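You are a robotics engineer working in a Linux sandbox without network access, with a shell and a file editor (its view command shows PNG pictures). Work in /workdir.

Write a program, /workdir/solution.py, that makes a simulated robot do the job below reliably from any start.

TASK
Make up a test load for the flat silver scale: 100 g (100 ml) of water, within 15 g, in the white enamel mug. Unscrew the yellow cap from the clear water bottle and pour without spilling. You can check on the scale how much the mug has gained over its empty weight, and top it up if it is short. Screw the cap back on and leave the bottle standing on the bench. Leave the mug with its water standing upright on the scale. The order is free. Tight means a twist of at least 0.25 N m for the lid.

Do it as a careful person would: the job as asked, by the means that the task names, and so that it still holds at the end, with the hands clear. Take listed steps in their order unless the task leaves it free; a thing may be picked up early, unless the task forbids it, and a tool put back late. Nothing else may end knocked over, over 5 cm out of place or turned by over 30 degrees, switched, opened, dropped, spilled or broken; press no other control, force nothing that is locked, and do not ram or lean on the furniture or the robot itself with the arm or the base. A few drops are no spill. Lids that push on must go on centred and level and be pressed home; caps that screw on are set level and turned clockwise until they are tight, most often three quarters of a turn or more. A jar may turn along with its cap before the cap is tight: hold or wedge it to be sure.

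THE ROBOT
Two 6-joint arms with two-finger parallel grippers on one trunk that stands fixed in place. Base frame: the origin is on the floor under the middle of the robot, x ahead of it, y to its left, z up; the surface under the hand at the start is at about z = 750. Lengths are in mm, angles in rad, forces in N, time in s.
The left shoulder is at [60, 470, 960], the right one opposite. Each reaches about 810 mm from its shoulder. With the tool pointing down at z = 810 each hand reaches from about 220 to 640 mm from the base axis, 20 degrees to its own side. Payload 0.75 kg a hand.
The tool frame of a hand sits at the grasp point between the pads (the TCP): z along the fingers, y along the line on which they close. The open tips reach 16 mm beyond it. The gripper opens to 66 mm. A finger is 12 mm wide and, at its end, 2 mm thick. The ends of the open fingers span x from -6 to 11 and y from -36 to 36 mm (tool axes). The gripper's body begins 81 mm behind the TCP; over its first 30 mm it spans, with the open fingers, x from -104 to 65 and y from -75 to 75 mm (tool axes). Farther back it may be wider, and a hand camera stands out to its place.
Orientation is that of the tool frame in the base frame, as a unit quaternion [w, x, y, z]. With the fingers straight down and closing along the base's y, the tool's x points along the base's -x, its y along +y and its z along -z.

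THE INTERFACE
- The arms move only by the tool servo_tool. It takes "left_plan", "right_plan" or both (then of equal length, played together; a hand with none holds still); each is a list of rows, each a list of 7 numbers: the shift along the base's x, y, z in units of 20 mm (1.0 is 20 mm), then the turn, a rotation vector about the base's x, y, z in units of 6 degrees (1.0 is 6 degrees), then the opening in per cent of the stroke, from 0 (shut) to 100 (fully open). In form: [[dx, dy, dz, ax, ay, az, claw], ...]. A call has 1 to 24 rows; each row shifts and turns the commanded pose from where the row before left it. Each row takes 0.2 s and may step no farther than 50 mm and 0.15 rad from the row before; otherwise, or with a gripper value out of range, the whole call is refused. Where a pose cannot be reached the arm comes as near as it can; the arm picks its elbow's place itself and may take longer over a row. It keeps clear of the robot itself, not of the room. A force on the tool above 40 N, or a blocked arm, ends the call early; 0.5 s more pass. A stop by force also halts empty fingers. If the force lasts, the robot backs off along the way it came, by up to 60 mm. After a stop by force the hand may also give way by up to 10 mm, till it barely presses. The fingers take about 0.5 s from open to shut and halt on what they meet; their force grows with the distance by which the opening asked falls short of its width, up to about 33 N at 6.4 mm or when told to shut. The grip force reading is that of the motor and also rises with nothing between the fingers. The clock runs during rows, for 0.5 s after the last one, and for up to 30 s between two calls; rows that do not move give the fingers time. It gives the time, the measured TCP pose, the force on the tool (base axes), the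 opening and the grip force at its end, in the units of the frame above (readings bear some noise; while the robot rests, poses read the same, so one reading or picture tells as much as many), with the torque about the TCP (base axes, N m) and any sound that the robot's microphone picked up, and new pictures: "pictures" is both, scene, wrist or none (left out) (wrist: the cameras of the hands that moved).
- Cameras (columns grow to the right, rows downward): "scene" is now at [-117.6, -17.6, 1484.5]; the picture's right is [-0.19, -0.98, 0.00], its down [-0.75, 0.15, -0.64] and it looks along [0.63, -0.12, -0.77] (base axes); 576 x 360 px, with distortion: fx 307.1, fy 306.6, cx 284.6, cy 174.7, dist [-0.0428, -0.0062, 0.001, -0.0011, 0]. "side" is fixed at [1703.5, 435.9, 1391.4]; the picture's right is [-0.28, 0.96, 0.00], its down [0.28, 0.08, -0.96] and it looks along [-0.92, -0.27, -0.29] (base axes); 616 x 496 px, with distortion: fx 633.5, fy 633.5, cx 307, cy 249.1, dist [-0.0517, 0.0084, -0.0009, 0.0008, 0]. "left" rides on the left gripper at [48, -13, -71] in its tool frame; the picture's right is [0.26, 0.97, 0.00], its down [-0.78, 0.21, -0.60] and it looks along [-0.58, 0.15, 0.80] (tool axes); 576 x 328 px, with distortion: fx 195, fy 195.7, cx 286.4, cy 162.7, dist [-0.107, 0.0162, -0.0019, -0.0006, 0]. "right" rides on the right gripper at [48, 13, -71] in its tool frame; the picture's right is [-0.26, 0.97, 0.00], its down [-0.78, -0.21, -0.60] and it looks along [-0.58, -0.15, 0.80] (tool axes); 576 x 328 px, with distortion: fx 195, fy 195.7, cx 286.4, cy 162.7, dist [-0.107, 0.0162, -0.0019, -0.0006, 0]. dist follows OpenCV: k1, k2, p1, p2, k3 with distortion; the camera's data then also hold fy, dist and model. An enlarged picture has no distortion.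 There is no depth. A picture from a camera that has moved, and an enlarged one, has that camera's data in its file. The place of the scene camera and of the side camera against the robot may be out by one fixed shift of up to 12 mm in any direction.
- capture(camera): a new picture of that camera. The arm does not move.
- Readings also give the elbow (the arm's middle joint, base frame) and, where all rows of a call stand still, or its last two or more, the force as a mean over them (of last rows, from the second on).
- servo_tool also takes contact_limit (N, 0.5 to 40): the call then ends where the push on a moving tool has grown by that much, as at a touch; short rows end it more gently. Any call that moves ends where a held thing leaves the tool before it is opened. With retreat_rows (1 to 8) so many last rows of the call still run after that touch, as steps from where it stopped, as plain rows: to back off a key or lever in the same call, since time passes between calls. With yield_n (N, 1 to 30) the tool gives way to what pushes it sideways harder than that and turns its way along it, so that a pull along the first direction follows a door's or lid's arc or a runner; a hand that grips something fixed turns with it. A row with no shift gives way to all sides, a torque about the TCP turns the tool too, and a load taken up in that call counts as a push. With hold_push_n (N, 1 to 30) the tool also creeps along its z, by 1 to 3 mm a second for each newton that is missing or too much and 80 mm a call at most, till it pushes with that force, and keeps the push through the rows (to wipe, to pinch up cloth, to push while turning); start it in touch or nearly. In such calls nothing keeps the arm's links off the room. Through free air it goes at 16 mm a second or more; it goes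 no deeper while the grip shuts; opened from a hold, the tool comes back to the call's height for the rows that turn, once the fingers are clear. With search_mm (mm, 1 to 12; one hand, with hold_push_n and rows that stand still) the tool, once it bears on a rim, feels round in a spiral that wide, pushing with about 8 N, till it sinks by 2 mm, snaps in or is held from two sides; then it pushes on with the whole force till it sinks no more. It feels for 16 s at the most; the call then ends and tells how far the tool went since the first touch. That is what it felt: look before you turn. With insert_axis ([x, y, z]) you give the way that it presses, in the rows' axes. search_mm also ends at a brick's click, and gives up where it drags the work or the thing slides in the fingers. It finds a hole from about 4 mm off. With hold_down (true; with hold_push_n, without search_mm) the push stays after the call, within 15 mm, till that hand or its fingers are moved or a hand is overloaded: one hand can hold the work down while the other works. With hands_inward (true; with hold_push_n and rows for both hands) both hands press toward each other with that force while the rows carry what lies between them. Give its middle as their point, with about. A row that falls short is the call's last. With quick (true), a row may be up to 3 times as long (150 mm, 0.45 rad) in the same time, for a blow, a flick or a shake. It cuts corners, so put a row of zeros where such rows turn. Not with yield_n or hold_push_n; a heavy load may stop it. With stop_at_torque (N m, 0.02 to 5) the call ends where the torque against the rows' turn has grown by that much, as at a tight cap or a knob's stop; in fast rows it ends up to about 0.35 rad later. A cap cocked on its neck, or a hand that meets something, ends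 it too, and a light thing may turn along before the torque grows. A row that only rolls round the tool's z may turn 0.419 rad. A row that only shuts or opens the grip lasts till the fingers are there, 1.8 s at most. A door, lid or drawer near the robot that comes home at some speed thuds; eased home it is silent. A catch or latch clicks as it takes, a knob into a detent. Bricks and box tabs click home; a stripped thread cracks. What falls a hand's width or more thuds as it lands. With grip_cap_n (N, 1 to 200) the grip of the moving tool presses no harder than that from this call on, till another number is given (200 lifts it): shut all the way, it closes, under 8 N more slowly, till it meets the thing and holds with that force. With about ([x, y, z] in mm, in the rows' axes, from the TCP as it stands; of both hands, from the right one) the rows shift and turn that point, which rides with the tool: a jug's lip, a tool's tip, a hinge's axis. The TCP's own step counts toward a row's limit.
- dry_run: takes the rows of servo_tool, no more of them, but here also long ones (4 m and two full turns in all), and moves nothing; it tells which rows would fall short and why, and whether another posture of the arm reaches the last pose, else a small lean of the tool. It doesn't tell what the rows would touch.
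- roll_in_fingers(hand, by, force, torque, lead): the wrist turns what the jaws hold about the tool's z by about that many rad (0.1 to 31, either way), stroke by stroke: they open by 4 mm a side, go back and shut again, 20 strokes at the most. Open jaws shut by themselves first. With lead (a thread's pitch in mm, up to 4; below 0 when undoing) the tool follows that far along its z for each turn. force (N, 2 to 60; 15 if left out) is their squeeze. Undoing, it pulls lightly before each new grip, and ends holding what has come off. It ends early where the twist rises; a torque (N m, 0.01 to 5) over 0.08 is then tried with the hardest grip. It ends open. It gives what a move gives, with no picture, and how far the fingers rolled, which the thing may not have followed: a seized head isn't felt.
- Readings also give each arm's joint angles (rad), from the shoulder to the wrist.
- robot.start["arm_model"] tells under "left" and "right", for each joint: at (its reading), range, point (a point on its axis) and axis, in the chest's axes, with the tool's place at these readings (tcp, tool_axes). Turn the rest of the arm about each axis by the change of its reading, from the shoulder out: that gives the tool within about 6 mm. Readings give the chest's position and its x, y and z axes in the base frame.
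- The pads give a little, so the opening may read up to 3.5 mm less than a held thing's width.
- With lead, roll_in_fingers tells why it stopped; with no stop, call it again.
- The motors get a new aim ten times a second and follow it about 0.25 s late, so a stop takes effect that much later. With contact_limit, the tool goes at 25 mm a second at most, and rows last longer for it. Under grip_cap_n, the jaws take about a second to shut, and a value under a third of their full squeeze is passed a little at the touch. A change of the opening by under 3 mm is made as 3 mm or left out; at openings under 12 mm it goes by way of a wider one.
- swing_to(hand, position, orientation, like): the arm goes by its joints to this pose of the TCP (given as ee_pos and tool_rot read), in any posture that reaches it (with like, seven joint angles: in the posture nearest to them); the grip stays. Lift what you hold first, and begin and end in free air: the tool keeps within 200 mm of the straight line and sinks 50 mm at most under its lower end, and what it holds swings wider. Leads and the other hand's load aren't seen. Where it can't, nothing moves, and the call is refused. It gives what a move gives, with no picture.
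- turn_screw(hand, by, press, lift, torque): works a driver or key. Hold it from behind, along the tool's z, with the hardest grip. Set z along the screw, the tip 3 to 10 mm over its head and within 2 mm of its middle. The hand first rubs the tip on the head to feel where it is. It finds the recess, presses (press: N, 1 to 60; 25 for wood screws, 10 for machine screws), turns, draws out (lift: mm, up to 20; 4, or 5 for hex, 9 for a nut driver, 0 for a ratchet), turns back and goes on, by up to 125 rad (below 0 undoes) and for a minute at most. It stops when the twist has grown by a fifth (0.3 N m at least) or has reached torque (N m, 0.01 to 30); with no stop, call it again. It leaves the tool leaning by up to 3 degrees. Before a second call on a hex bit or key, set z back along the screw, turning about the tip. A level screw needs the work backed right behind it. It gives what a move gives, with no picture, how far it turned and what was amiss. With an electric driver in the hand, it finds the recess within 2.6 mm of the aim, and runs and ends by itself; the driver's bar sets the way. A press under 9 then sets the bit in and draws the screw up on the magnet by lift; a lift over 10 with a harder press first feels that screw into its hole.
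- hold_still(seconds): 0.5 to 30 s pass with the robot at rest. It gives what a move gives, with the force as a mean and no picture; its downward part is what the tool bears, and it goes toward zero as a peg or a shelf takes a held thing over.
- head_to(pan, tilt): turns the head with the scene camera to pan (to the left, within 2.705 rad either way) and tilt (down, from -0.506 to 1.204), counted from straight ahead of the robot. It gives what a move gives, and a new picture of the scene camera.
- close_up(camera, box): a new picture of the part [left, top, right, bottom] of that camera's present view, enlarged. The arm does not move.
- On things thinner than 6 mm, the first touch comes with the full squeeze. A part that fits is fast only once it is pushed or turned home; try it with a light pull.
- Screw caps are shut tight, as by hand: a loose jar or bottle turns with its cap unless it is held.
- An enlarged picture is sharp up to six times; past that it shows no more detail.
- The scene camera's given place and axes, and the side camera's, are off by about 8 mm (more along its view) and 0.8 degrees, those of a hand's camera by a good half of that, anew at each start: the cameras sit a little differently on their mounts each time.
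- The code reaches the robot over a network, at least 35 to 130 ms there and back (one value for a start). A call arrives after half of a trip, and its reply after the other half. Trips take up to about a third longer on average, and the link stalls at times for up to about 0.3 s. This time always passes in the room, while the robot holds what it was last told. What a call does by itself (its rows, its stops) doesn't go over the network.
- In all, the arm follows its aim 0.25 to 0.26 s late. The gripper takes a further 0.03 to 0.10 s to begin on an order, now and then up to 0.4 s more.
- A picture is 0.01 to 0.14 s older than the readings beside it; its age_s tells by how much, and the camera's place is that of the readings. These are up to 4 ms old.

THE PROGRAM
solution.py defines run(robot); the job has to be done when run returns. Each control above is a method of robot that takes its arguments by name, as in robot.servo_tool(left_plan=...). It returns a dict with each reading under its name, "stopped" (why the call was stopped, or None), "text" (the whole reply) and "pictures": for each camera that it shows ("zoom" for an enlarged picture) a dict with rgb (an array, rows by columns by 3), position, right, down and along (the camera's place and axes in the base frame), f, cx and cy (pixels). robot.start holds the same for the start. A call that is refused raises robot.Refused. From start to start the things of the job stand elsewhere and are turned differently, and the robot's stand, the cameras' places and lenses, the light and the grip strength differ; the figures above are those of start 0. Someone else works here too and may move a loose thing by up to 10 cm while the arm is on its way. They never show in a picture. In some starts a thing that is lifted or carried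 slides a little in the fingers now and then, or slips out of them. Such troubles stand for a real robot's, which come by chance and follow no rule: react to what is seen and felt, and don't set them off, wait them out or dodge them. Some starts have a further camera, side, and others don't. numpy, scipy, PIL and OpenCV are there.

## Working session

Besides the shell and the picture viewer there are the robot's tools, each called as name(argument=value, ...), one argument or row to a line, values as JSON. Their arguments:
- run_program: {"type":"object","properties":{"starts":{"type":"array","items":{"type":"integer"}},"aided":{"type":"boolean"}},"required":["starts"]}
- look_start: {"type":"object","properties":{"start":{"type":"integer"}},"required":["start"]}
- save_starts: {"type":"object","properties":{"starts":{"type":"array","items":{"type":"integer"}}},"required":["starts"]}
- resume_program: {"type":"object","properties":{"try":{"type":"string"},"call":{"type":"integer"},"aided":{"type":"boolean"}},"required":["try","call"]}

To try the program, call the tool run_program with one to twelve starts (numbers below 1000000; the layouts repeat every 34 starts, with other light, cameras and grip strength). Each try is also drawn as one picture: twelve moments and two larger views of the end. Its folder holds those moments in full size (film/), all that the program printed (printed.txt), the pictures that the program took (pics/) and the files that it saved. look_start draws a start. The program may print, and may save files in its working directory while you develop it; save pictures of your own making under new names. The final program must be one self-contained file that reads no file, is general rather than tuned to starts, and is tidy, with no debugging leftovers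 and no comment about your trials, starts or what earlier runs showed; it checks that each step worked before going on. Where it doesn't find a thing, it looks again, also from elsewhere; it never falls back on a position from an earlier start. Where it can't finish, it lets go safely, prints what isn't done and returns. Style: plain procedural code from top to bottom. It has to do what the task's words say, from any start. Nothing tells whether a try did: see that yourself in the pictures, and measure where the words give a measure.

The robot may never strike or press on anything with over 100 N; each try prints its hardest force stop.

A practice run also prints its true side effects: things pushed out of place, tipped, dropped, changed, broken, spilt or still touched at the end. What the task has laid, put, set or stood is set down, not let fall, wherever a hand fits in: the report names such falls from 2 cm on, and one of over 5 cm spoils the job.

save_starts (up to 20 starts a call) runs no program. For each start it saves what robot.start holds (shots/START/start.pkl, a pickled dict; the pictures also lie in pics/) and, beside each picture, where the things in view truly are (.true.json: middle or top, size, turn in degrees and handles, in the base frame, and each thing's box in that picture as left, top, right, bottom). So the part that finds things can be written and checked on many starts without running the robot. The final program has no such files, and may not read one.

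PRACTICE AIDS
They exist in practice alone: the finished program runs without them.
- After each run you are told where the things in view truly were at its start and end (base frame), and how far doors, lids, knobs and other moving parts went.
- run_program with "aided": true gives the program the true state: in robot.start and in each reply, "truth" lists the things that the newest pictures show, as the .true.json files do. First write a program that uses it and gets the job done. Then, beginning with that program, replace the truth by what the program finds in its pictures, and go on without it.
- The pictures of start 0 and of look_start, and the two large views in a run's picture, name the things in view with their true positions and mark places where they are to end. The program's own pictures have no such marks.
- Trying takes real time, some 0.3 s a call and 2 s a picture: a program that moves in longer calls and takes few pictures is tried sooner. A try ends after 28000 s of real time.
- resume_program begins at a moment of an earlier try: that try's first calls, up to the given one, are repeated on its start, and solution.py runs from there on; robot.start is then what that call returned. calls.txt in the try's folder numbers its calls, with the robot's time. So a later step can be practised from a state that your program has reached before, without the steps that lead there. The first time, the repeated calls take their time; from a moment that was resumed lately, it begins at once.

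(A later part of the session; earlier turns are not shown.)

View /workdir/dev/sheet.png

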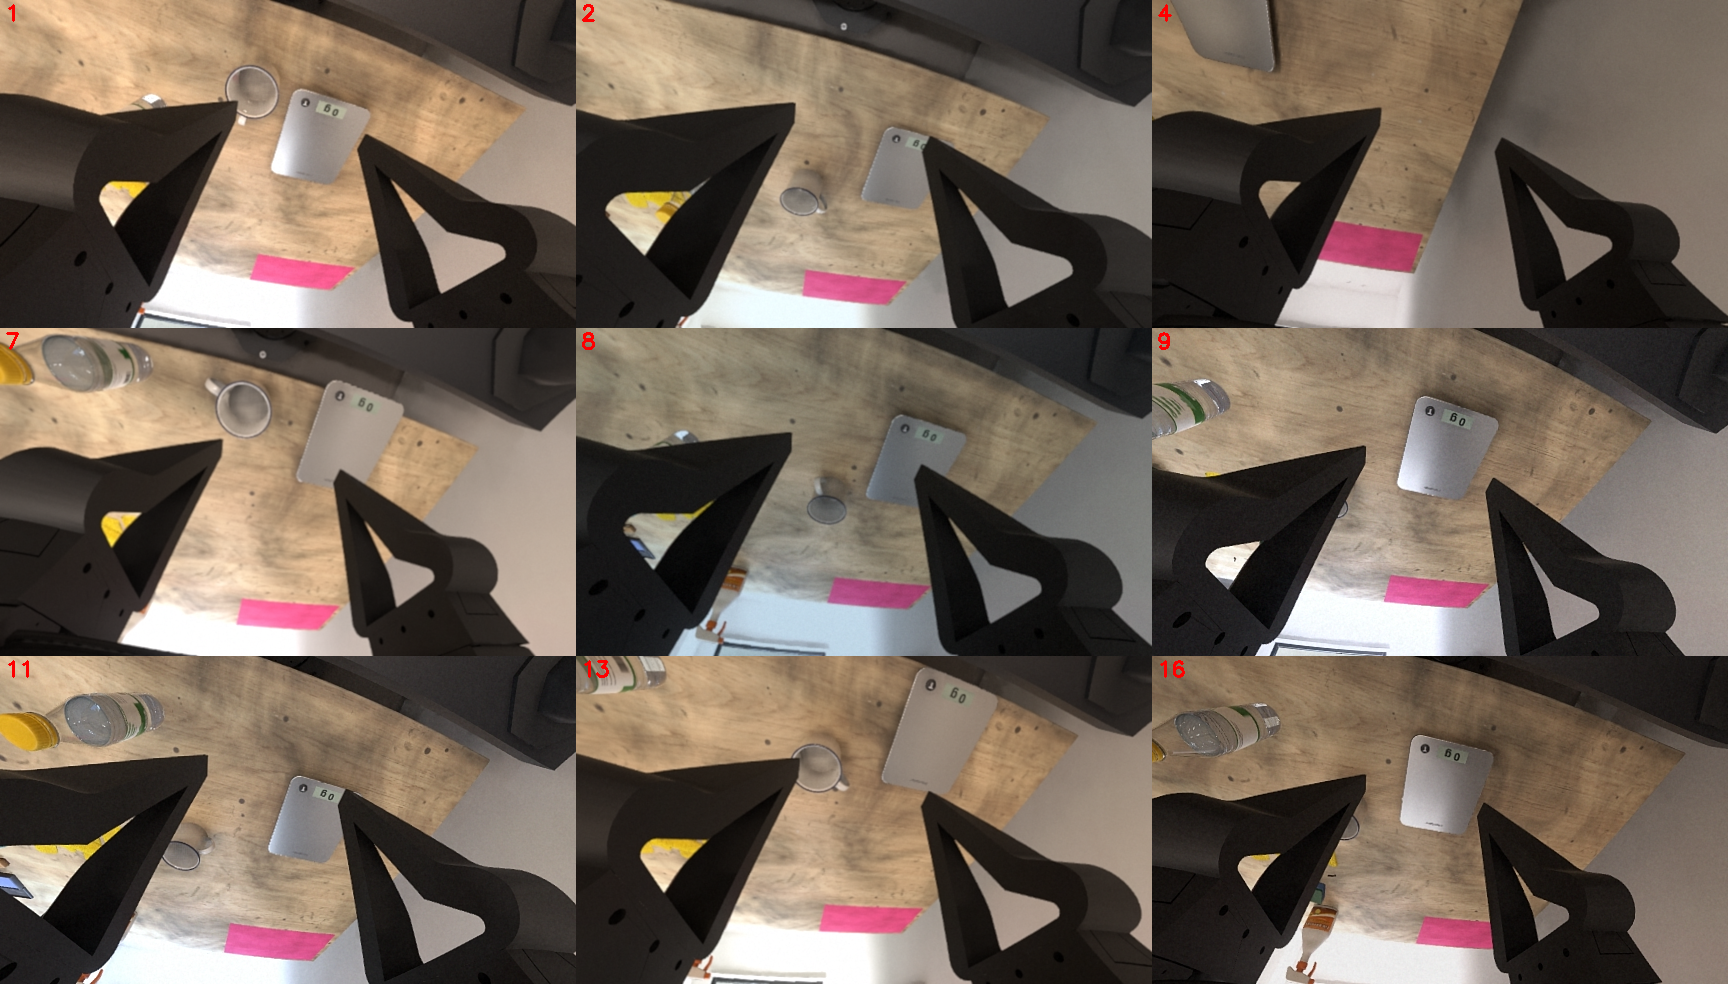

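```bash
cd /workdir; python3 -c "
import pickle,numpy as np
from scipy.spatial.transform import Rotation as Ro
np.set_printoptions(precision=2,suppress=True)
for i in list(range(0,12)):
    s=pickle.load(open(f'shots/{i}/start.pkl','rb')); P=s['pictures']
    for h in ('left','right'):
        q=s[h+'_tool_rot'];R=Ro.from_quat([*q[1:],q[0]]).as_matrix()
        p=P[h];print(i,h,R.T@(p['position']-s[h+'_ee_pos']),R.T@p['along'],R.T@p['right'],p['cx'],p['cy'],end='   ')
    print()
"
cat > solution.py <<'E'
import numpy as np, os, time, pickle
def run(robot):
    print(os.getcwd(), os.listdir('.'))
    T={t['name']:t for t in robot.start['truth']} if isinstance(robot.start['truth'],list) else robot.start['truth']
    print(type(robot.start['truth']), str(robot.start['truth'])[:600])
    t=time.time()
    r=robot.close_up(camera='side',box=[170,240,280,345]); print(time.time()-t, {k:(v if k!='rgb' else v.shape) for k,v in r['pictures']['zoom'].items()}, list(r))
    r=robot.close_up(camera='side',box=[250,280,330,345])
    r=robot.close_up(camera='left',box=[290,70,410,190])
    t=time.time()
    r=robot.capture(camera='left'); print(time.time()-t, r['text'])
    t=time.time()
    r=robot.servo_tool(left_plan=[[0,0,0,0,0,0,0]]*4,right_plan=[[0,0,0,0,0,0,0]]*4,pictures='wrist'); print(time.time()-t, r['text'])
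    r=robot.dry_run(left_plan=[[10,-20,0,0,0,0,0]]); print(r)
E
```

```text
0 left [ 49.2  -12.69 -71.14] [-0.58  0.16  0.8 ] [ 0.26  0.97 -0.  ] 286.4 162.7   0 right [ 47.7   12.93 -70.72] [-0.58 -0.15  0.8 ] [-0.26  0.97 -0.  ] 286.4 162.7   
1 left [ 47.83 -11.63 -70.91] [-0.58  0.15  0.8 ] [ 0.26  0.97 -0.  ] 286.4 162.7   1 right [ 48.12  12.09 -70.74] [-0.58 -0.15  0.8 ] [-0.26  0.97  0.  ] 286.4 162.7   
2 left [ 48.3  -12.09 -71.04] [-0.58  0.15  0.8 ] [0.26 0.97 0.  ] 286.4 162.7   2 right [ 47.76  12.46 -70.78] [-0.58 -0.15  0.8 ] [-0.26  0.97  0.  ] 286.4 162.7   
3 left [ 46.93 -12.85 -71.18] [-0.58  0.15  0.8 ] [0.26 0.97 0.  ] 286.4 162.7   3 right [ 48.43  12.53 -70.91] [-0.58 -0.15  0.8 ] [-0.26  0.97 -0.  ] 286.4 162.7   
4 left [ 47.37 -13.7  -71.42] [-0.58  0.15  0.8 ] [ 0.26  0.97 -0.  ] 286.4 162.7   4 right [ 48.5   13.1  -70.71] [-0.58 -0.15  0.8 ] [-0.26  0.97 -0.  ] 286.4 162.7   
5 left [ 47.74 -12.24 -70.87] [-0.58  0.15  0.8 ] [0.26 0.97 0.  ] 286.4 162.7   5 right [ 48.09  12.31 -70.74] [-0.58 -0.15  0.8 ] [-0.26  0.97  0.  ] 286.4 162.7   
6 left [ 47.67 -12.69 -71.05] [-0.58  0.15  0.8 ] [0.25 0.97 0.  ] 286.4 162.7   6 right [ 48.27  12.59 -70.65] [-0.58 -0.15  0.8 ] [-0.26  0.97  0.  ] 286.4 162.7   
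7 left [ 47.8  -11.84 -71.16] [-0.58  0.15  0.8 ] [ 0.26  0.97 -0.  ] 286.4 162.7   7 right [ 48.1   12.17 -70.79] [-0.58 -0.15  0.8 ] [-0.26  0.97 -0.  ] 286.4 162.7   
8 left [ 48.17 -13.49 -70.96] [-0.58  0.15  0.8 ] [0.26 0.97 0.  ] 286.4 162.7   8 right [ 48.12  13.13 -70.62] [-0.58 -0.15  0.8 ] [-0.26  0.97  0.  ] 286.4 162.7   
9 left [ 48.1  -11.54 -71.06] [-0.58  0.15  0.8 ] [ 0.26  0.97 -0.  ] 286.4 162.7   9 right [ 47.88  12.17 -70.78] [-0.58 -0.15  0.8 ] [-0.26  0.97 -0.  ] 286.4 162.7   
10 left [ 48.17 -11.7  -71.39] [-0.58  0.15  0.8 ] [0.25 0.97 0.  ] 286.4 162.7   10 right [ 47.89  12.12 -70.72] [-0.58 -0.15  0.8 ] [-0.26  0.97 -0.  ] 286.4 162.7   
11 left [ 47.   -12.42 -71.32] [-0.58  0.15  0.8 ] [0.26 0.97 0.  ] 286.4 162.7   11 right [ 48.16  12.13 -70.31] [-0.58 -0.15  0.8 ] [-0.26  0.97  0.  ] 286.4 162.7   
```

run_program(
  starts=[0],
  aided=true,
)

```text
start 0: the program ran to its end; ended at 3 s after 6 calls; force stops 0; side effects: none; picture: runs/003_start0/film.png
truly, at the start (base frame, mm): water bottle middle [396.0, -175.0, 856.0], turned -65.0 degrees; enamel mug middle [335.0, -19.0, 790.0], turned 63.0 degrees; fruit scale pan top [401.0, 250.0, 768.0], turned -90.0 degrees; lid middle [396.0, -175.0, 960.0], turned -65.0 degrees; fruit scale tare button middle [297.0, 195.0, 769.0], slid to -0.0 (shut 0.0, open 2.0); fruit scale middle [383.0, 250.0, 759.0], turned -90.0 degrees
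truly, at the end (base frame, mm): water bottle middle [396.0, -175.0, 856.0], turned -65.0 degrees; enamel mug middle [335.0, -19.0, 790.0], turned 63.0 degrees; fruit scale pan top [401.0, 250.0, 768.0], turned -90.0 degrees; lid middle [396.0, -175.0, 960.0], turned -65.0 degrees; fruit scale tare button middle [297.0, 195.0, 769.0], slid to -0.0 (shut 0.0, open 2.0); fruit scale middle [383.0, 250.0, 759.0], turned -90.0 degrees
truly, parts that move: fruit scale tare button slides from 0 (shut) to 2 (open) mm: -0 at the start, -0 to -0 on the way, -0 at the end
.2796,  0.9601,  0.    ]), 'down': array([ 0.2766,  0.0806, -0.9576]), 'along': array([-0.9194, -0.2677, -0.2881]), 'f': 3006.8, 'cx': 698.6, 'cy': 43.1, 'age_s': 0.047, 'rgb': (500, 616, 3)} ['stopped', 'text', '4.75 times; it has an f, cx and cy of its own', 'truth', 'pictures']
0.8375945091247559 taken
3.0397512912750244 clock: 2.5
left_ee_pos: [281.6, 70.5, 1068.0]
left_tool_rot: [-0.002, 0.0, 1.0, 0.006]
left_wrist_force: [3.6, -6.8, 5.3]
left_mean force: [4.54, -7.61, 5.27]
left_ft_torque: [0.18, 0.17, -0.02]
left_grip_width: 0.0
left_grip_force: 26.0
left_joint angles: [1.065, 0.368, 0.0, 1.037, -0.002, 1.749, 1.063]
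left_elbow: [139.0, 326.9, 1218.0]
right_ee_pos: [289.5, -205.0, 1113.5]
right_tool_rot: [-0.003, -0.001, 1.0, -0.004]
right_wrist_force: [0.8, 1.3, 2.2]
right_mean force: [0.64, 1.76, 1.45]
right_ft_torque: [-0.12, 0.07, -0.05]
right_grip_width: 0.0
right_grip_force: 22.6
right_joint angles: [0.857, -0.009, 0.0, 1.401, 0.0, 1.758, 0.855]
right_elbow: [96.8, -427.1, 1259.9]
left joints allow a turn about the tool's z of: [4.014, -1.92]
right joints allow a turn about the tool's z of: [2.094, -3.84]
chest position: [0.1, -0.0, 959.9]
chest axes: [[1.0, 0.0, 0.0], [0.0, 1.0, 0.0], [0.0, 0.0, 1.0]]
head pan, tilt: [-0.194, 0.878]
{'stopped': None, 'text': 'left hand would fall short: row 1 (row 1: the arm is stretched; short by 385.0 mm and 0.0 rad; no clear posture reaches the last pose from here)', 'left hand would fall short': 'row 1 (row 1: the arm is stretched; short by 385.0 mm and 0.0 rad; no clear posture reaches the last pose from here)', 'truth': [{'name': 'water bottle', 'centre': [396.0, -175.0, 856.0], 'size': [64.0, 64.0, 213.0], 'yaw': -65.0, 'tilt': 0, 'foot_top_z': [750.0, 963.0]}, {'name': 'enamel mug', 'centre': [335.0, -19.0, 790.0], 'size': [118.0, 86.0, 80.0], 'yaw': 63.0, 'tilt': 0, 'foot_top_z': [750.0, 830.0], 'handles': [[361.0, 32.0, 801.0]]}, {'name': 'fruit scale pan', 'top': [401.0, 250.0, 768.0], 'size': [146.0, 140.0], 'yaw': -90.0}, {'name': 'lid', 'centre': [396.0, -175.0, 960.0], 'size': [32.0, 32.0, 13.0], 'yaw': -65.0, 'tilt': 0, 'foot_top_z': [953.0, 966.0]}, {'name': 'fruit scale tare button', 'centre': [297.0, 195.0, 769.0], 'handles': [[297.0, 195.0, 771.0]], 'moves': 'slides', 'axis': [0.0, 0.0, -1.0], 'now': -0.0, 'shut_open': [0.0, 2.0]}, {'name': 'fruit scale', 'centre': [383.0, 250.0, 759.0], 'size': [170.0, 220.0, 18.0], 'yaw':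 -90.0, 'tilt': 0, 'foot_top_z': [750.0, 768.0]}], 'pictures': {}}
```

```bash
cd /workdir; ls -R runs/003_start0 | head -40; head -c 700 runs/003_start0/printed.txt; cat runs/003_start0/calls.txt; python3 -c "
import cv2,glob,numpy as np
f=sorted(glob.glob('runs/003_start0/pics/*zoom*.png'));print(f)
ims=[cv2.imread(x) for x in f]
H=max(i.shape[0] for i in ims)
cv2.imwrite('dev/sheet.png',np.hstack([np.pad(i,((0,H-i.shape[0]),(0,0),(0,0))) for i in ims]))"
```

```text
runs/003_start0:
calls.txt
film
film.png
pics
printed.txt
solution.py

runs/003_start0/film:
00_0s.png
01_0s.png
02_0s.png
03_0s.png
04_0s.png
05_0s.png
06_3s.png
07_3s.png
08_3s.png
09_3s.png
10_3s.png
11_3s.png

runs/003_start0/pics:
000_left.json
000_left.png
000_right.json
000_right.png
000_scene.json
000_scene.png
000_side.json
000_side.png
001_zoom.json
001_zoom.png
002_zoom.json
002_zoom.png
003_zoom.json
003_zoom.png
004_left.json
004_left.png
005_left.json
/workdir/runs/003_start0 ['.link', 'solution.py', 'printed.txt', 'pics']
<class 'list'> [{'name': 'water bottle', 'centre': [396.0, -175.0, 856.0], 'size': [64.0, 64.0, 213.0], 'yaw': -65.0, 'tilt': 0, 'foot_top_z': [750.0, 963.0]}, {'name': 'enamel mug', 'centre': [335.0, -19.0, 790.0], 'size': [118.0, 86.0, 80.0], 'yaw': 63.0, 'tilt': 0, 'foot_top_z': [750.0, 830.0], 'handles': [[361.0, 32.0, 801.0]]}, {'name': 'fruit scale pan', 'top': [401.0, 250.0, 768.0], 'size': [146.0, 140.0], 'yaw': -90.0}, {'name': 'lid', 'centre': [396.0, -175.0, 960.0], 'size': [32.0, 32.0, 13.0], 'yaw': -65.0, 'tilt': 0, 'foot_top_z': [953.0, 966.0]}, {'name': 'fruit scale tare button', 'centre': [29
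2.1881756781 0.1 s close_up
2 0.2 s close_up
3 0.3 s close_up
4 0.5 s capture
5 2.5 s servo_tool
6 2.6 s dry_run
['runs/003_start0/pics/001_zoom.png', 'runs/003_start0/pics/002_zoom.png', 'runs/003_start0/pics/003_zoom.png']
```

View /workdir/dev/sheet.png

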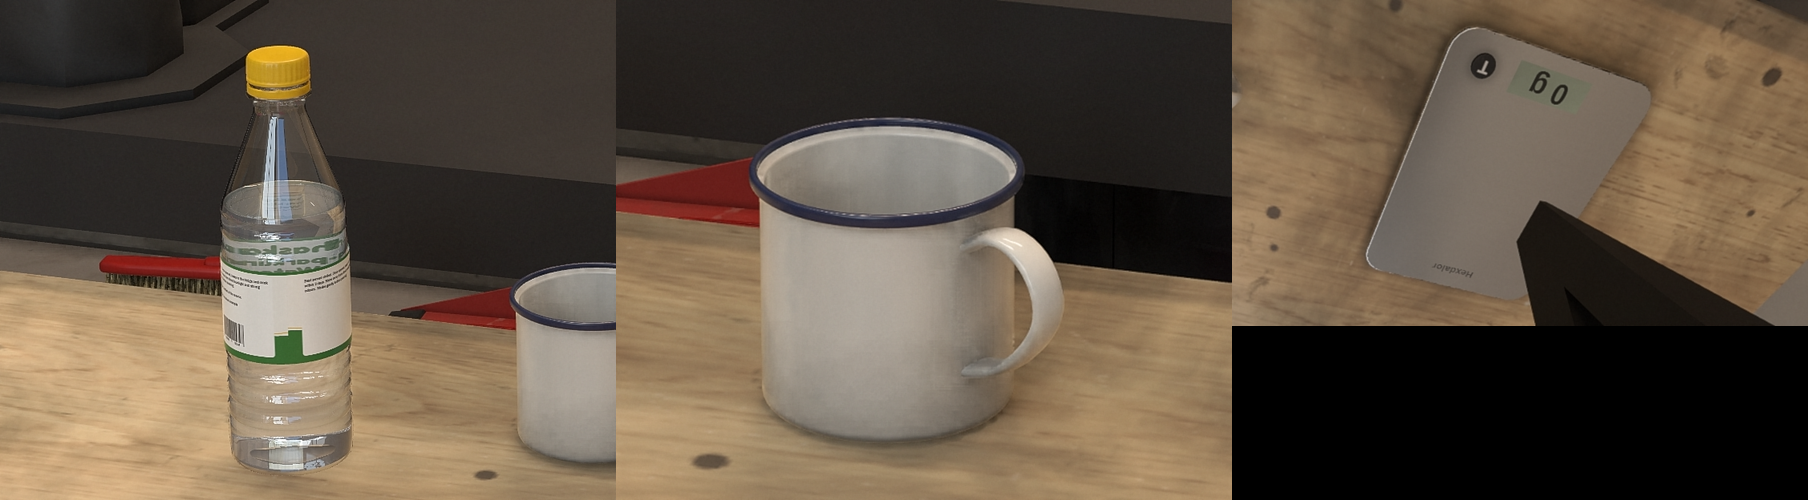

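```bash
cd /workdir; cat > dev/err0.py <<'E'
import pickle,json,numpy as np,cv2
np.set_printoptions(precision=1,suppress=True)
def ray(p,uv):
    K=np.array([[p['f'],0,p['cx']],[0,p.get('fy',p['f']),p['cy']],[0,0,1]])
    n=cv2.undistortPointsIter(np.array([[uv]],float),K,np.array(p.get('dist',np.zeros(5))),None,None,(3,50,1e-8))[0,0]
    d=n[0]*p['right']+n[1]*p['down']+p['along'];return d/np.linalg.norm(d)
for cam in ('left','right','scene'):
  print(cam)
  for i in range(0,34,2 if cam!='scene' else 4):
    s=pickle.load(open(f'shots/{i}/start.pkl','rb'));p=s['pictures'][cam]
    o=[]
    for t in json.load(open(f'shots/{i}/pics/000_{cam}.true.json'))['things']:
        if 'box' in t and t['name'] in('lid','fruit scale tare button'):
            b=t['box'];d=ray(p,[(b[0]+b[2])/2,(b[1]+b[3])/2]);e=np.array(t['centre'])-p['position'];e/=np.linalg.norm(e)
            o.append((t['name'][-3:],np.degrees(np.cross(d,e))))
    print(i,*o,end=' | ')
  print()
E
python3 dev/err0.py
cat > dev/lib0.py <<'E'
import numpy as np, cv2, pickle
from scipy.spatial.transform import Rotation as Ro
np.set_printoptions(precision=1,suppress=True,linewidth=200)
def pose(r,h):
    q=r[h+'_tool_rot']; return np.array(r[h+'_ee_pos']),Ro.from_quat([*q[1:],q[0]]).as_matrix()
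def rv(R): return Ro.from_matrix(R).as_rotvec()
def rot(v): return Ro.from_rotvec(v).as_matrix()
E
cat dev/lib0.py > solution.py; cat >> solution.py <<'E'
def run(robot):
    r=robot.start
    p0,R0=pose(r,'left')
    def go(rows,**k):
        r=robot.servo_tool(left_plan=rows,**k)
        p,R=pose(r,'left')
        print(r['clock'],np.sum(rows,0)[:6]*[20,20,20,6,6,6],'->',p-p0,np.degrees(rv(R@R0.T)),r['left_wrist_force'],r['left_ft_torque'],r['stopped'])
    Z=[0,0,0,0,0,0,100]
    go([Z])
    go([[1,0,0,0,0,0,100]]*10)
    go([Z]);go([Z]*5)
    go([[0,0,-1,0,0,0,100]]*5)
    go([Z]);go([Z]*5)
    for k in range(6): go([[0,0,.1,0,0,0,100]])
    for k in range(6): go([[0,0,-.1,0,0,0,100]])
    for k in range(5): go([[.1,0,0,0,0,0,100]])
    for k in range(5): go([[-.1,0,0,0,0,0,100]])
    for k in range(4): go([[0,0.1,0,0,0,0,100]])
    for k in range(4): go([[0,0,0,0,.2,0,100]])
    for k in range(4): go([[0,0,0,0,-.2,0,100]])
    for k in range(4): go([[0,0,0,.2,0,0,100]])
    for k in range(4): go([[0,0,0,0,0,.2,100]])
E
```

```text
left
0 ('lid', array([ 1.8, -1.5,  3.5])) ('ton', array([1.2, 1.7, 0.8])) | 2 ('ton', array([-0.7,  1.7,  0.2])) ('lid', array([0.7, 0.6, 0.4])) | 4 | 6 ('lid', array([-1.7,  1.1, -3.5])) ('ton', array([-2.7,  3.4, -1. ])) | 8 ('ton', array([ 0.8, -2.4, -0.5])) | 10 ('ton', array([ 1.3, -2.7,  0.5])) ('lid', array([ 0.2,  0.9, -1. ])) | 12 | 14 | 16 ('lid', array([-3.4,  0.9, -3.6])) ('ton', array([-0.2,  1.7, -0. ])) | 18 ('lid', array([ 0.4, -1.3,  1.9])) ('ton', array([ 0.9, -0.5, -0.2])) | 20 ('lid', array([-1. ,  0.8, -2.6])) ('ton', array([-1.5,  1.1, -0.7])) | 22 ('ton', array([-2.5, -0. , -1.4])) | 24 ('ton', array([-1.6,  0.6,  0. ])) | 26 ('ton', array([ 3.1, -3.3, -0.9])) | 28 ('ton', array([-2.7,  0.4, -0.7])) | 30 ('lid', array([-0.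 ,  1. , -1.3])) ('ton', array([ 1.3, -2.7, -0.4])) | 32 ('lid', array([-2.9, -1.6, -0.3])) ('ton', array([-2.6, -2.7, -0.8])) | 
right
0 ('lid', array([ 0.8, -1.4,  0.4])) ('ton', array([ 1.1, -0.3, -0.2])) | 2 | 4 ('lid', array([ 2.2, -1.3,  2.3])) | 6 ('lid', array([ 0.7, -0.9,  0.9])) | 8 ('lid', array([1.3, 2.1, 0.7])) ('ton', array([1.7, 2.3, 2.4])) | 10 ('ton', array([ 0.6, -2.2, -0.9])) ('lid', array([ 1.3, -4.4,  2.4])) | 12 ('lid', array([-1.6, -1.8, -0.2])) | 14 ('lid', array([-4.6, -1.3, -1.2])) | 16 ('lid', array([-3.6, -0.2, -1.4])) ('ton', array([-3.3, -1.1, -1.4])) | 18 ('lid', array([0.5, 0.8, 0.1])) ('ton', array([ 1.4, -0.2, -0.1])) | 20 | 22 | 24 ('lid', array([0.4, 1.4, 0.1])) | 26 ('lid', array([ 1.1, -1.9,  1.7])) ('ton', array([1.4, 0.9, 1.2])) | 28 ('lid', array([-0.5, -0.4, -0.4])) ('ton', array([ 1. , -2.6, -1.6])) | 30 ('lid', array([0.1, 0.2, 0.1])) ('ton', array([0.1, 0.5, 0.4])) | 32 ('lid', array([-0.2,  0.3, -0.3])) ('ton', array([-0.5,  1.4,  1.1])) | 
scene
0 ('lid', array([-0.2, -0.4, -0.1])) ('ton', array([-0.3, -0.1, -0.2])) | 4 ('lid', array([ 0.1, -0.1,  0. ])) | 8 ('lid', array([ 0.1,  0.1, -0.2])) ('ton', array([ 0. ,  0.2, -0.1])) | 12 ('lid', array([-0.9, -0.4,  0.8])) | 16 ('lid', array([ 0.3, -0.1,  0.4])) ('ton', array([ 0.3, -0.3,  0.1])) | 20 ('lid', array([0.2, 0.4, 0.1])) ('ton', array([0.1, 0.2, 0.1])) | 24 ('lid', array([-0.4,  0.4,  0.1])) ('ton', array([-0.2,  0.5,  0.1])) | 28 ('lid', array([-0.6, -0.2,  0.2])) ('ton', array([-0.2, -0.3,  0.2])) | 32 ('lid', array([-0.3, -0.5, -0.5])) ('ton', array([-0.4, -0.1, -0.1])) | 
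```

run_program(
  starts=[0],
)

```text
start 0: the program ran to its end; ended at 43 s after 49 calls; force stops 0; side effects: none; picture: runs/004_start0/film.png
truly, at the start (base frame, mm): water bottle middle [396.0, -175.0, 856.0], turned -65.0 degrees; enamel mug middle [335.0, -19.0, 790.0], turned 63.0 degrees; fruit scale pan top [401.0, 250.0, 768.0], turned -90.0 degrees; lid middle [396.0, -175.0, 960.0], turned -65.0 degrees; fruit scale tare button middle [297.0, 195.0, 769.0], slid to -0.0 (shut 0.0, open 2.0); fruit scale middle [383.0, 250.0, 759.0], turned -90.0 degrees
truly, at the end (base frame, mm): water bottle middle [396.0, -175.0, 856.0], turned -65.0 degrees; enamel mug middle [335.0, -19.0, 790.0], turned 63.0 degrees; fruit scale pan top [401.0, 250.0, 768.0], turned -90.0 degrees; lid middle [396.0, -175.0, 960.0], turned -65.0 degrees; fruit scale tare button middle [297.0, 195.0, 769.0], slid to -0.0 (shut 0.0, open 2.0); fruit scale middle [383.0, 250.0, 759.0], turned -90.0 degrees
truly, parts that move: fruit scale tare button slides from 0 (shut) to 2 (open) mm: -0 at the start, -0 to -0 on the way, -0 at the end
.1] [14.1, -16.3, 5.1] [0.32, 0.3, -0.03] None
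27.0 [-2.  0.  0.  0.  0.  0.] -> [ 112.1    2.9 -111.6] [0.7 0.8 0. ] [15.8, -17.5, 4.5] [0.33, 0.27, -0.04] None
27.8 [0. 2. 0. 0. 0. 0.] -> [ 111.     4.1 -115.1] [1.1 1.  0. ] [17.2, -22.0, 3.1] [0.34, 0.26, -0.04] None
28.6 [0. 2. 0. 0. 0. 0.] -> [ 110.3    5.1 -116.4] [1.3 1.  0.1] [19.4, -22.7, 3.3] [0.33, 0.27, -0.01] None
29.4 [0. 2. 0. 0. 0. 0.] -> [ 109.8    6.1 -116.8] [1.1 1.  0.1] [17.7, -22.3, 4.2] [0.33, 0.24, 0.04] None
30.2 [0. 2. 0. 0. 0. 0.] -> [ 109.8    9.1 -115.8] [1.1 1.  0.1] [17.4, -22.1, 3.3] [0.35, 0.29, 0.04] None
31.0 [0.  0.  0.  0.  1.2 0. ] -> [ 109.4   11.  -113.6] [0.9 2.1 0.1] [-4.4, 5.1, -8.0] [-0.29, -0.31, 0.02] None
31.8 [0.  0.  0.  0.  1.2 0. ] -> [ 109.4   10.8 -107.8] [0.3 2.6 0.1] [-9.2, 10.4, -6.7] [-0.26, -0.37, 0.02] None
32.6 [0.  0.  0.  0.  1.2 0. ] -> [ 109.7   11.3 -100.3] [-0.2  3.6  0.1] [-14.0, 16.1, -6.5] [-0.26, -0.37, 0.08] None
33.4 [0.  0.  0.  0.  1.2 0. ] -> [109.8  10.7 -97.7] [-0.6  4.2  0. ] [-16.9, 18.1, -6.5] [-0.28, -0.39, 0.07] None
34.2 [ 0.   0.   0.   0.  -1.2  0. ] -> [ 111.3   10.9 -100.7] [-0.2  4.   0. ] [7.2, -8.6, 5.3] [0.26, 0.33, -0.06] None
35.0 [ 0.   0.   0.   0.  -1.2  0. ] -> [ 111.4   11.1 -107. ] [ 0.3  3.2 -0.1] [12.7, -13.7, 4.8] [0.27, 0.33, -0.03] None
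35.9 [ 0.   0.   0.   0.  -1.2  0. ] -> [ 111.3   10.3 -113.1] [ 0.8  2.4 -0.1] [16.7, -18.1, 3.4] [0.3, 0.38, -0.01] None
36.8 [ 0.   0.   0.   0.  -1.2  0. ] -> [ 112.    10.2 -116.8] [ 0.9  1.3 -0.1] [19.0, -21.9, 2.7] [0.24, 0.36, -0.03] None
37.5 [0.  0.  0.  1.2 0.  0. ] -> [ 110.7   11.3 -112.6] [ 1.7  0.9 -0. ] [-4.1, 6.8, -7.4] [-0.37, -0.19, -0.05] None
38.4 [0.  0.  0.  1.2 0.  0. ] -> [ 110.6   11.3 -104.7] [ 2.3  0.6 -0. ] [-8.9, 10.4, -5.5] [-0.34, -0.23, -0.06] None
39.2 [0.  0.  0.  1.2 0.  0. ] -> [ 109.7   11.4 -100.4] [ 3.  -0.  -0.1] [-14.2, 17.4, -6.0] [-0.37, -0.19, -0.05] None
40.1 [0.  0.  0.  1.2 0.  0. ] -> [110.1  11.7 -97.3] [ 3.9 -0.1 -0.2] [-15.1, 19.7, -6.2] [-0.37, -0.22, -0.05] None
40.9 [0.  0.  0.  0.  0.  1.2] -> [110.2  11.3 -97.5] [ 4.4 -0.   1. ] [-5.8, 7.0, -0.2] [0.14, 0.2, -0.02] None
41.7 [0.  0.  0.  0.  0.  1.2] -> [110.1  10.8 -97.3] [ 4.2 -0.   2.1] [-15.9, 18.6, -6.2] [-0.31, -0.36, -0.06] None
42.5 [0.  0.  0.  0.  0.  1.2] -> [109.9  10.8 -97.3] [ 4.4 -0.   3.2] [-14.4, 18.4, -6.0] [-0.27, -0.35, -0.1] None
43.3 [0.  0.  0.  0.  0.  1.2] -> [109.7  11.  -97.4] [ 4.4 -0.   4.6] [-14.5, 18.9, -6.6] [-0.3, -0.34, -0.04] None
```

```bash
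cd /workdir; cat $(ls -d runs/* | tail -1)/printed.txt
```

```text
0.8 [0 0 0 0 0 0] -> [ 0.   0.2 -0.7] [ 0.  -0.1  0.1] [6.5, -10.9, 7.8] [0.33, 0.27, 0.01] None
2.6 [200   0   0   0   0   0] -> [109.6   0.4   0.5] [-0.2 -0.1  0.1] [-10.2, 11.1, -4.5] [-0.23, -0.24, 0.04] None
3.4 [0 0 0 0 0 0] -> [110.1   0.1   2.5] [-0.6 -0.5  0.1] [-8.4, 9.3, -3.8] [-0.27, -0.38, 0.08] None
5.0 [0 0 0 0 0 0] -> [110.2   0.1   2.6] [-0.6 -0.5  0.1] [-8.1, 8.5, -2.7] [-0.3, -0.27, 0.05] None
6.7 [   0    0 -100    0    0    0] -> [ 110.6    1.6 -117.7] [1.3 1.1 0. ] [18.1, -23.6, 2.2] [0.27, 0.21, 0.04] None
7.5 [0 0 0 0 0 0] -> [ 110.7    1.7 -117.3] [1.1 1.  0. ] [17.7, -22.7, 2.8] [0.34, 0.27, 0.04] None
9.1 [0 0 0 0 0 0] -> [ 110.5    1.8 -116.9] [1.1 1.  0.1] [14.7, -16.4, 0.4] [0.21, 0.2, 0.06] None
9.9 [0. 0. 2. 0. 0. 0.] -> [ 110.5    1.9 -116.7] [1.1 1.  0. ] [3.8, -5.1, -6.0] [-0.35, -0.26, 0.03] None
10.7 [0. 0. 2. 0. 0. 0.] -> [ 109.9    2.7 -115.7] [1.3 1.1 0.1] [-0.3, -0.2, -8.1] [-0.4, -0.26, -0.03] None
11.5 [0. 0. 2. 0. 0. 0.] -> [ 110.     2.5 -113.1] [1.3 1.1 0. ] [-0.4, 0.4, -7.2] [-0.29, -0.26, 0.01] None
12.3 [0. 0. 2. 0. 0. 0.] -> [ 110.7    2.2 -110. ] [1.1 0.9 0. ] [-2.0, 1.6, -8.4] [-0.33, -0.26, -0.01] None
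13.1 [0. 0. 2. 0. 0. 0.] -> [ 110.1    2.4 -108.6] [1.3 1.  0. ] [-2.1, 0.6, -8.2] [-0.33, -0.29, 0.0] None
13.9 [0. 0. 2. 0. 0. 0.] -> [ 110.5    2.1 -105.2] [1.  0.9 0. ] [-2.3, 2.6, -9.0] [-0.36, -0.31, 0.04] None
14.7 [ 0.  0. -2.  0.  0.  0.] -> [ 110.6    2.  -104.8] [1.  0.9 0. ] [9.0, -12.6, -0.8] [0.14, 0.13, -0.01] None
15.5 [ 0.  0. -2.  0.  0.  0.] -> [ 110.9    1.6 -104.9] [0.9 0.8 0. ] [16.6, -20.8, 4.7] [0.32, 0.25, 0.01] None
16.3 [ 0.  0. -2.  0.  0.  0.] -> [ 110.9    1.7 -107. ] [0.9 0.8 0. ] [17.1, -19.7, 4.8] [0.34, 0.29, 0.02] None
17.1 [ 0.  0. -2.  0.  0.  0.] -> [ 110.7    1.9 -109.7] [0.9 0.8 0. ] [16.9, -19.7, 3.3] [0.33, 0.26, -0.03] None
17.9 [ 0.  0. -2.  0.  0.  0.] -> [ 110.7    1.5 -110.5] [0.8 0.8 0. ] [16.3, -19.4, 4.0] [0.3, 0.26, 0.0] None
18.9 [ 0.  0. -2.  0.  0.  0.] -> [ 110.1    2.5 -114.2] [1. 1. 0.] [16.8, -20.6, 3.4] [0.32, 0.28, 0.0] None
19.7 [2. 0. 0. 0. 0. 0.] -> [ 110.2    2.4 -113.8] [1.  0.8 0. ] [-3.7, 4.1, -7.1] [-0.2, -0.13, 0.04] None
20.5 [2. 0. 0. 0. 0. 0.] -> [ 112.9    2.4 -111.1] [0.6 0.7 0.1] [-6.4, 6.3, -8.0] [-0.4, -0.31, 0.06] None
21.3 [2. 0. 0. 0. 0. 0.] -> [ 115.2    2.6 -107.2] [0.2 0.3 0.1] [-9.0, 10.4, -6.2] [-0.34, -0.26, 0.02] None
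22.2 [2. 0. 0. 0. 0. 0.] -> [ 117.4    2.3 -103.6] [0.  0.1 0.1] [-11.8, 12.8, -6.8] [-0.33, -0.27, 0.02] None
22.9 [2. 0. 0. 0. 0. 0.] -> [ 118.4    2.7 -102.6] [-0.1 -0.   0.1] [-12.6, 14.8, -6.9] [-0.34, -0.27, -0.01] None
23.7 [-2.  0.  0.  0.  0.  0.] -> [ 118.4    2.6 -102.5] [-0.2 -0.   0.1] [-6.4, 7.7, -3.6] [-0.28, -0.21, 0.03] None
24.6 [-2.  0.  0.  0.  0.  0.] -> [ 117.8    2.3 -102.3] [-0.2 -0.   0.1] [4.6, -4.1, 2.4] [0.0, -0.01, -0.02] None
25.4 [-2.  0.  0.  0.  0.  0.] -> [ 116.1    2.7 -104.8] [0.2 0.2 0.1] [11.4, -13.0, 5.4] [0.3, 0.3, -0.03] None
26.2 [-2.  0.  0.  0.  0.  0.] -> [ 114.1    2.9 -108.1] [0.5 0.5 0.1] [14.1, -16.3, 5.1] [0.32, 0.3, -0.03] None
27.0 [-2.  0.  0.  0.  0.  0.] -> [ 112.1    2.9 -111.6] [0.7 0.8 0. ] [15.8, -17.5, 4.5] [0.33, 0.27, -0.04] None
27.8 [0. 2. 0. 0. 0. 0.] -> [ 111.     4.1 -115.1] [1.1 1.  0. ] [17.2, -22.0, 3.1] [0.34, 0.26, -0.04] None
28.6 [0. 2. 0. 0. 0. 0.] -> [ 110.3    5.1 -116.4] [1.3 1.  0.1] [19.4, -22.7, 3.3] [0.33, 0.27, -0.01] None
29.4 [0. 2. 0. 0. 0. 0.] -> [ 109.8    6.1 -116.8] [1.1 1.  0.1] [17.7, -22.3, 4.2] [0.33, 0.24, 0.04] None
30.2 [0. 2. 0. 0. 0. 0.] -> [ 109.8    9.1 -115.8] [1.1 1.  0.1] [17.4, -22.1, 3.3] [0.35, 0.29, 0.04] None
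31.0 [0.  0.  0.  0.  1.2 0. ] -> [ 109.4   11.  -113.6] [0.9 2.1 0.1] [-4.4, 5.1, -8.0] [-0.29, -0.31, 0.02] None
31.8 [0.  0.  0.  0.  1.2 0. ] -> [ 109.4   10.8 -107.8] [0.3 2.6 0.1] [-9.2, 10.4, -6.7] [-0.26, -0.37, 0.02] None
32.6 [0.  0.  0.  0.  1.2 0. ] -> [ 109.7   11.3 -100.3] [-0.2  3.6  0.1] [-14.0, 16.1, -6.5] [-0.26, -0.37, 0.08] None
33.4 [0.  0.  0.  0.  1.2 0. ] -> [109.8  10.7 -97.7] [-0.6  4.2  0. ] [-16.9, 18.1, -6.5] [-0.28, -0.39, 0.07] None
34.2 [ 0.   0.   0.   0.  -1.2  0. ] -> [ 111.3   10.9 -100.7] [-0.2  4.   0. ] [7.2, -8.6, 5.3] [0.26, 0.33, -0.06] None
35.0 [ 0.   0.   0.   0.  -1.2  0. ] -> [ 111.4   11.1 -107. ] [ 0.3  3.2 -0.1] [12.7, -13.7, 4.8] [0.27, 0.33, -0.03] None
35.9 [ 0.   0.   0.   0.  -1.2  0. ] -> [ 111.3   10.3 -113.1] [ 0.8  2.4 -0.1] [16.7, -18.1, 3.4] [0.3, 0.38, -0.01] None
36.8 [ 0.   0.   0.   0.  -1.2  0. ] -> [ 112.    10.2 -116.8] [ 0.9  1.3 -0.1] [19.0, -21.9, 2.7] [0.24, 0.36, -0.03] None
37.5 [0.  0.  0.  1.2 0.  0. ] -> [ 110.7   11.3 -112.6] [ 1.7  0.9 -0. ] [-4.1, 6.8, -7.4] [-0.37, -0.19, -0.05] None
38.4 [0.  0.  0.  1.2 0.  0. ] -> [ 110.6   11.3 -104.7] [ 2.3  0.6 -0. ] [-8.9, 10.4, -5.5] [-0.34, -0.23, -0.06] None
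39.2 [0.  0.  0.  1.2 0.  0. ] -> [ 109.7   11.4 -100.4] [ 3.  -0.  -0.1] [-14.2, 17.4, -6.0] [-0.37, -0.19, -0.05] None
40.1 [0.  0.  0.  1.2 0.  0. ] -> [110.1  11.7 -97.3] [ 3.9 -0.1 -0.2] [-15.1, 19.7, -6.2] [-0.37, -0.22, -0.05] None
40.9 [0.  0.  0.  0.  0.  1.2] -> [110.2  11.3 -97.5] [ 4.4 -0.   1. ] [-5.8, 7.0, -0.2] [0.14, 0.2, -0.02] None
41.7 [0.  0.  0.  0.  0.  1.2] -> [110.1  10.8 -97.3] [ 4.2 -0.   2.1] [-15.9, 18.6, -6.2] [-0.31, -0.36, -0.06] None
42.5 [0.  0.  0.  0.  0.  1.2] -> [109.9  10.8 -97.3] [ 4.4 -0.   3.2] [-14.4, 18.4, -6.0] [-0.27, -0.35, -0.1] None
43.3 [0.  0.  0.  0.  0.  1.2] -> [109.7  11.  -97.4] [ 4.4 -0.   4.6] [-14.5, 18.9, -6.6] [-0.3, -0.34, -0.04] None
```

```bash
cd /workdir; cat > dev/common.py <<'E'
import pickle,json,glob,numpy as np,cv2
from scipy.spatial.transform import Rotation as Ro
np.set_printoptions(precision=1,suppress=True,linewidth=200)
def load(i):
    s=pickle.load(open(f'/workdir/shots/{i}/start.pkl','rb'));T={}
    for f in glob.glob(f'/workdir/shots/{i}/pics/*.true.json'):
        for t in json.load(open(f))['things']: T[t['name']]=t
    return s,dict(bottle=np.array(T['lid']['centre']),mug=np.array(T['enamel mug']['centre']),pan=np.array(T['fruit scale pan']['top']),yaw=T['enamel mug']['yaw'])
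def loadpic(f):
    p=json.load(open(f.replace('.png','.json')))
    p={k:(np.array(v,float) if isinstance(v,list) else v) for k,v in p.items()}
    p['rgb']=cv2.imread(f)[:,:,::-1].copy();return p
def proj(p,X):
    d=np.asarray(X,float)-p['position'];z=d@p['along'];z=np.where(z>1,z,np.nan)
    x=d@p['right']/z;y=d@p['down']/z;r=x*x+y*y
    k=p.get('dist',np.zeros(5));g=1+k[0]*r+k[1]*r*r
    g=np.where(r<(5 if k[1]>0 else 2.2),g,np.nan)
    return np.stack([p['f']*(x*g+2*k[2]*x*y+k[3]*(r+2*x*x))+p['cx'],p.get('fy',p['f'])*(y*g+k[2]*(r+2*y*y)+2*k[3]*x*y)+p['cy']],-1)
def ortho(p,z,x0,x1,y0,y1,st):
    X,Y=np.meshgrid(np.arange(x1,x0,-st),np.arange(y1,y0,-st),indexing='ij')
    uv=np.nan_to_num(proj(p,np.stack([X,Y,X*0+z],-1)),nan=-9).astype(np.float32)
    return cv2.remap(p['rgb'],uv,None,cv2.INTER_LINEAR)
def sheet(ims,n,f='/workdir/dev/sheet.png'):
    H=max(i.shape[0] for i in ims);W=max(i.shape[1] for i in ims)
    ims=[np.pad(i if i.ndim==3 else np.dstack([i]*3),((0,H-i.shape[0]),(0,W-i.shape[1]),(0,0))) for i in ims]
    while len(ims)%n: ims.append(ims[0]*0)
    cv2.imwrite(f,np.vstack([np.hstack(ims[k:k+n]) for k in range(0,len(ims),n)])[:,:,::-1])
E
cat > dev/t1.py <<'E'
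from common import *
ims=[]
for i in [0,3,4,6,10,16,22,24,26,31,14,20]:
    s,T=load(i);im=ortho(s['pictures']['scene'],750,100,900,-600,800,3)
    for x in range(200,900,100): cv2.line(im,(0,int((900-x)/3)),(8,int((900-x)/3)),(0,0,255),1)
    for y in range(-600,800,200): cv2.line(im,(int((800-y)/3),0),(int((800-y)/3),8),(0,0,255),1)
    for x in (300,400):
      for y in (-200,0,600): cv2.circle(im,(int((800-y)/3),int((900-x)/3)),2,(255,0,0),-1)
    cv2.putText(im,str(i),(5,30),0,0.7,(255,0,0),2);ims.append(im)
sheet(ims,3)
E
cd dev; python3 t1.py
```

```text
(no output)
```

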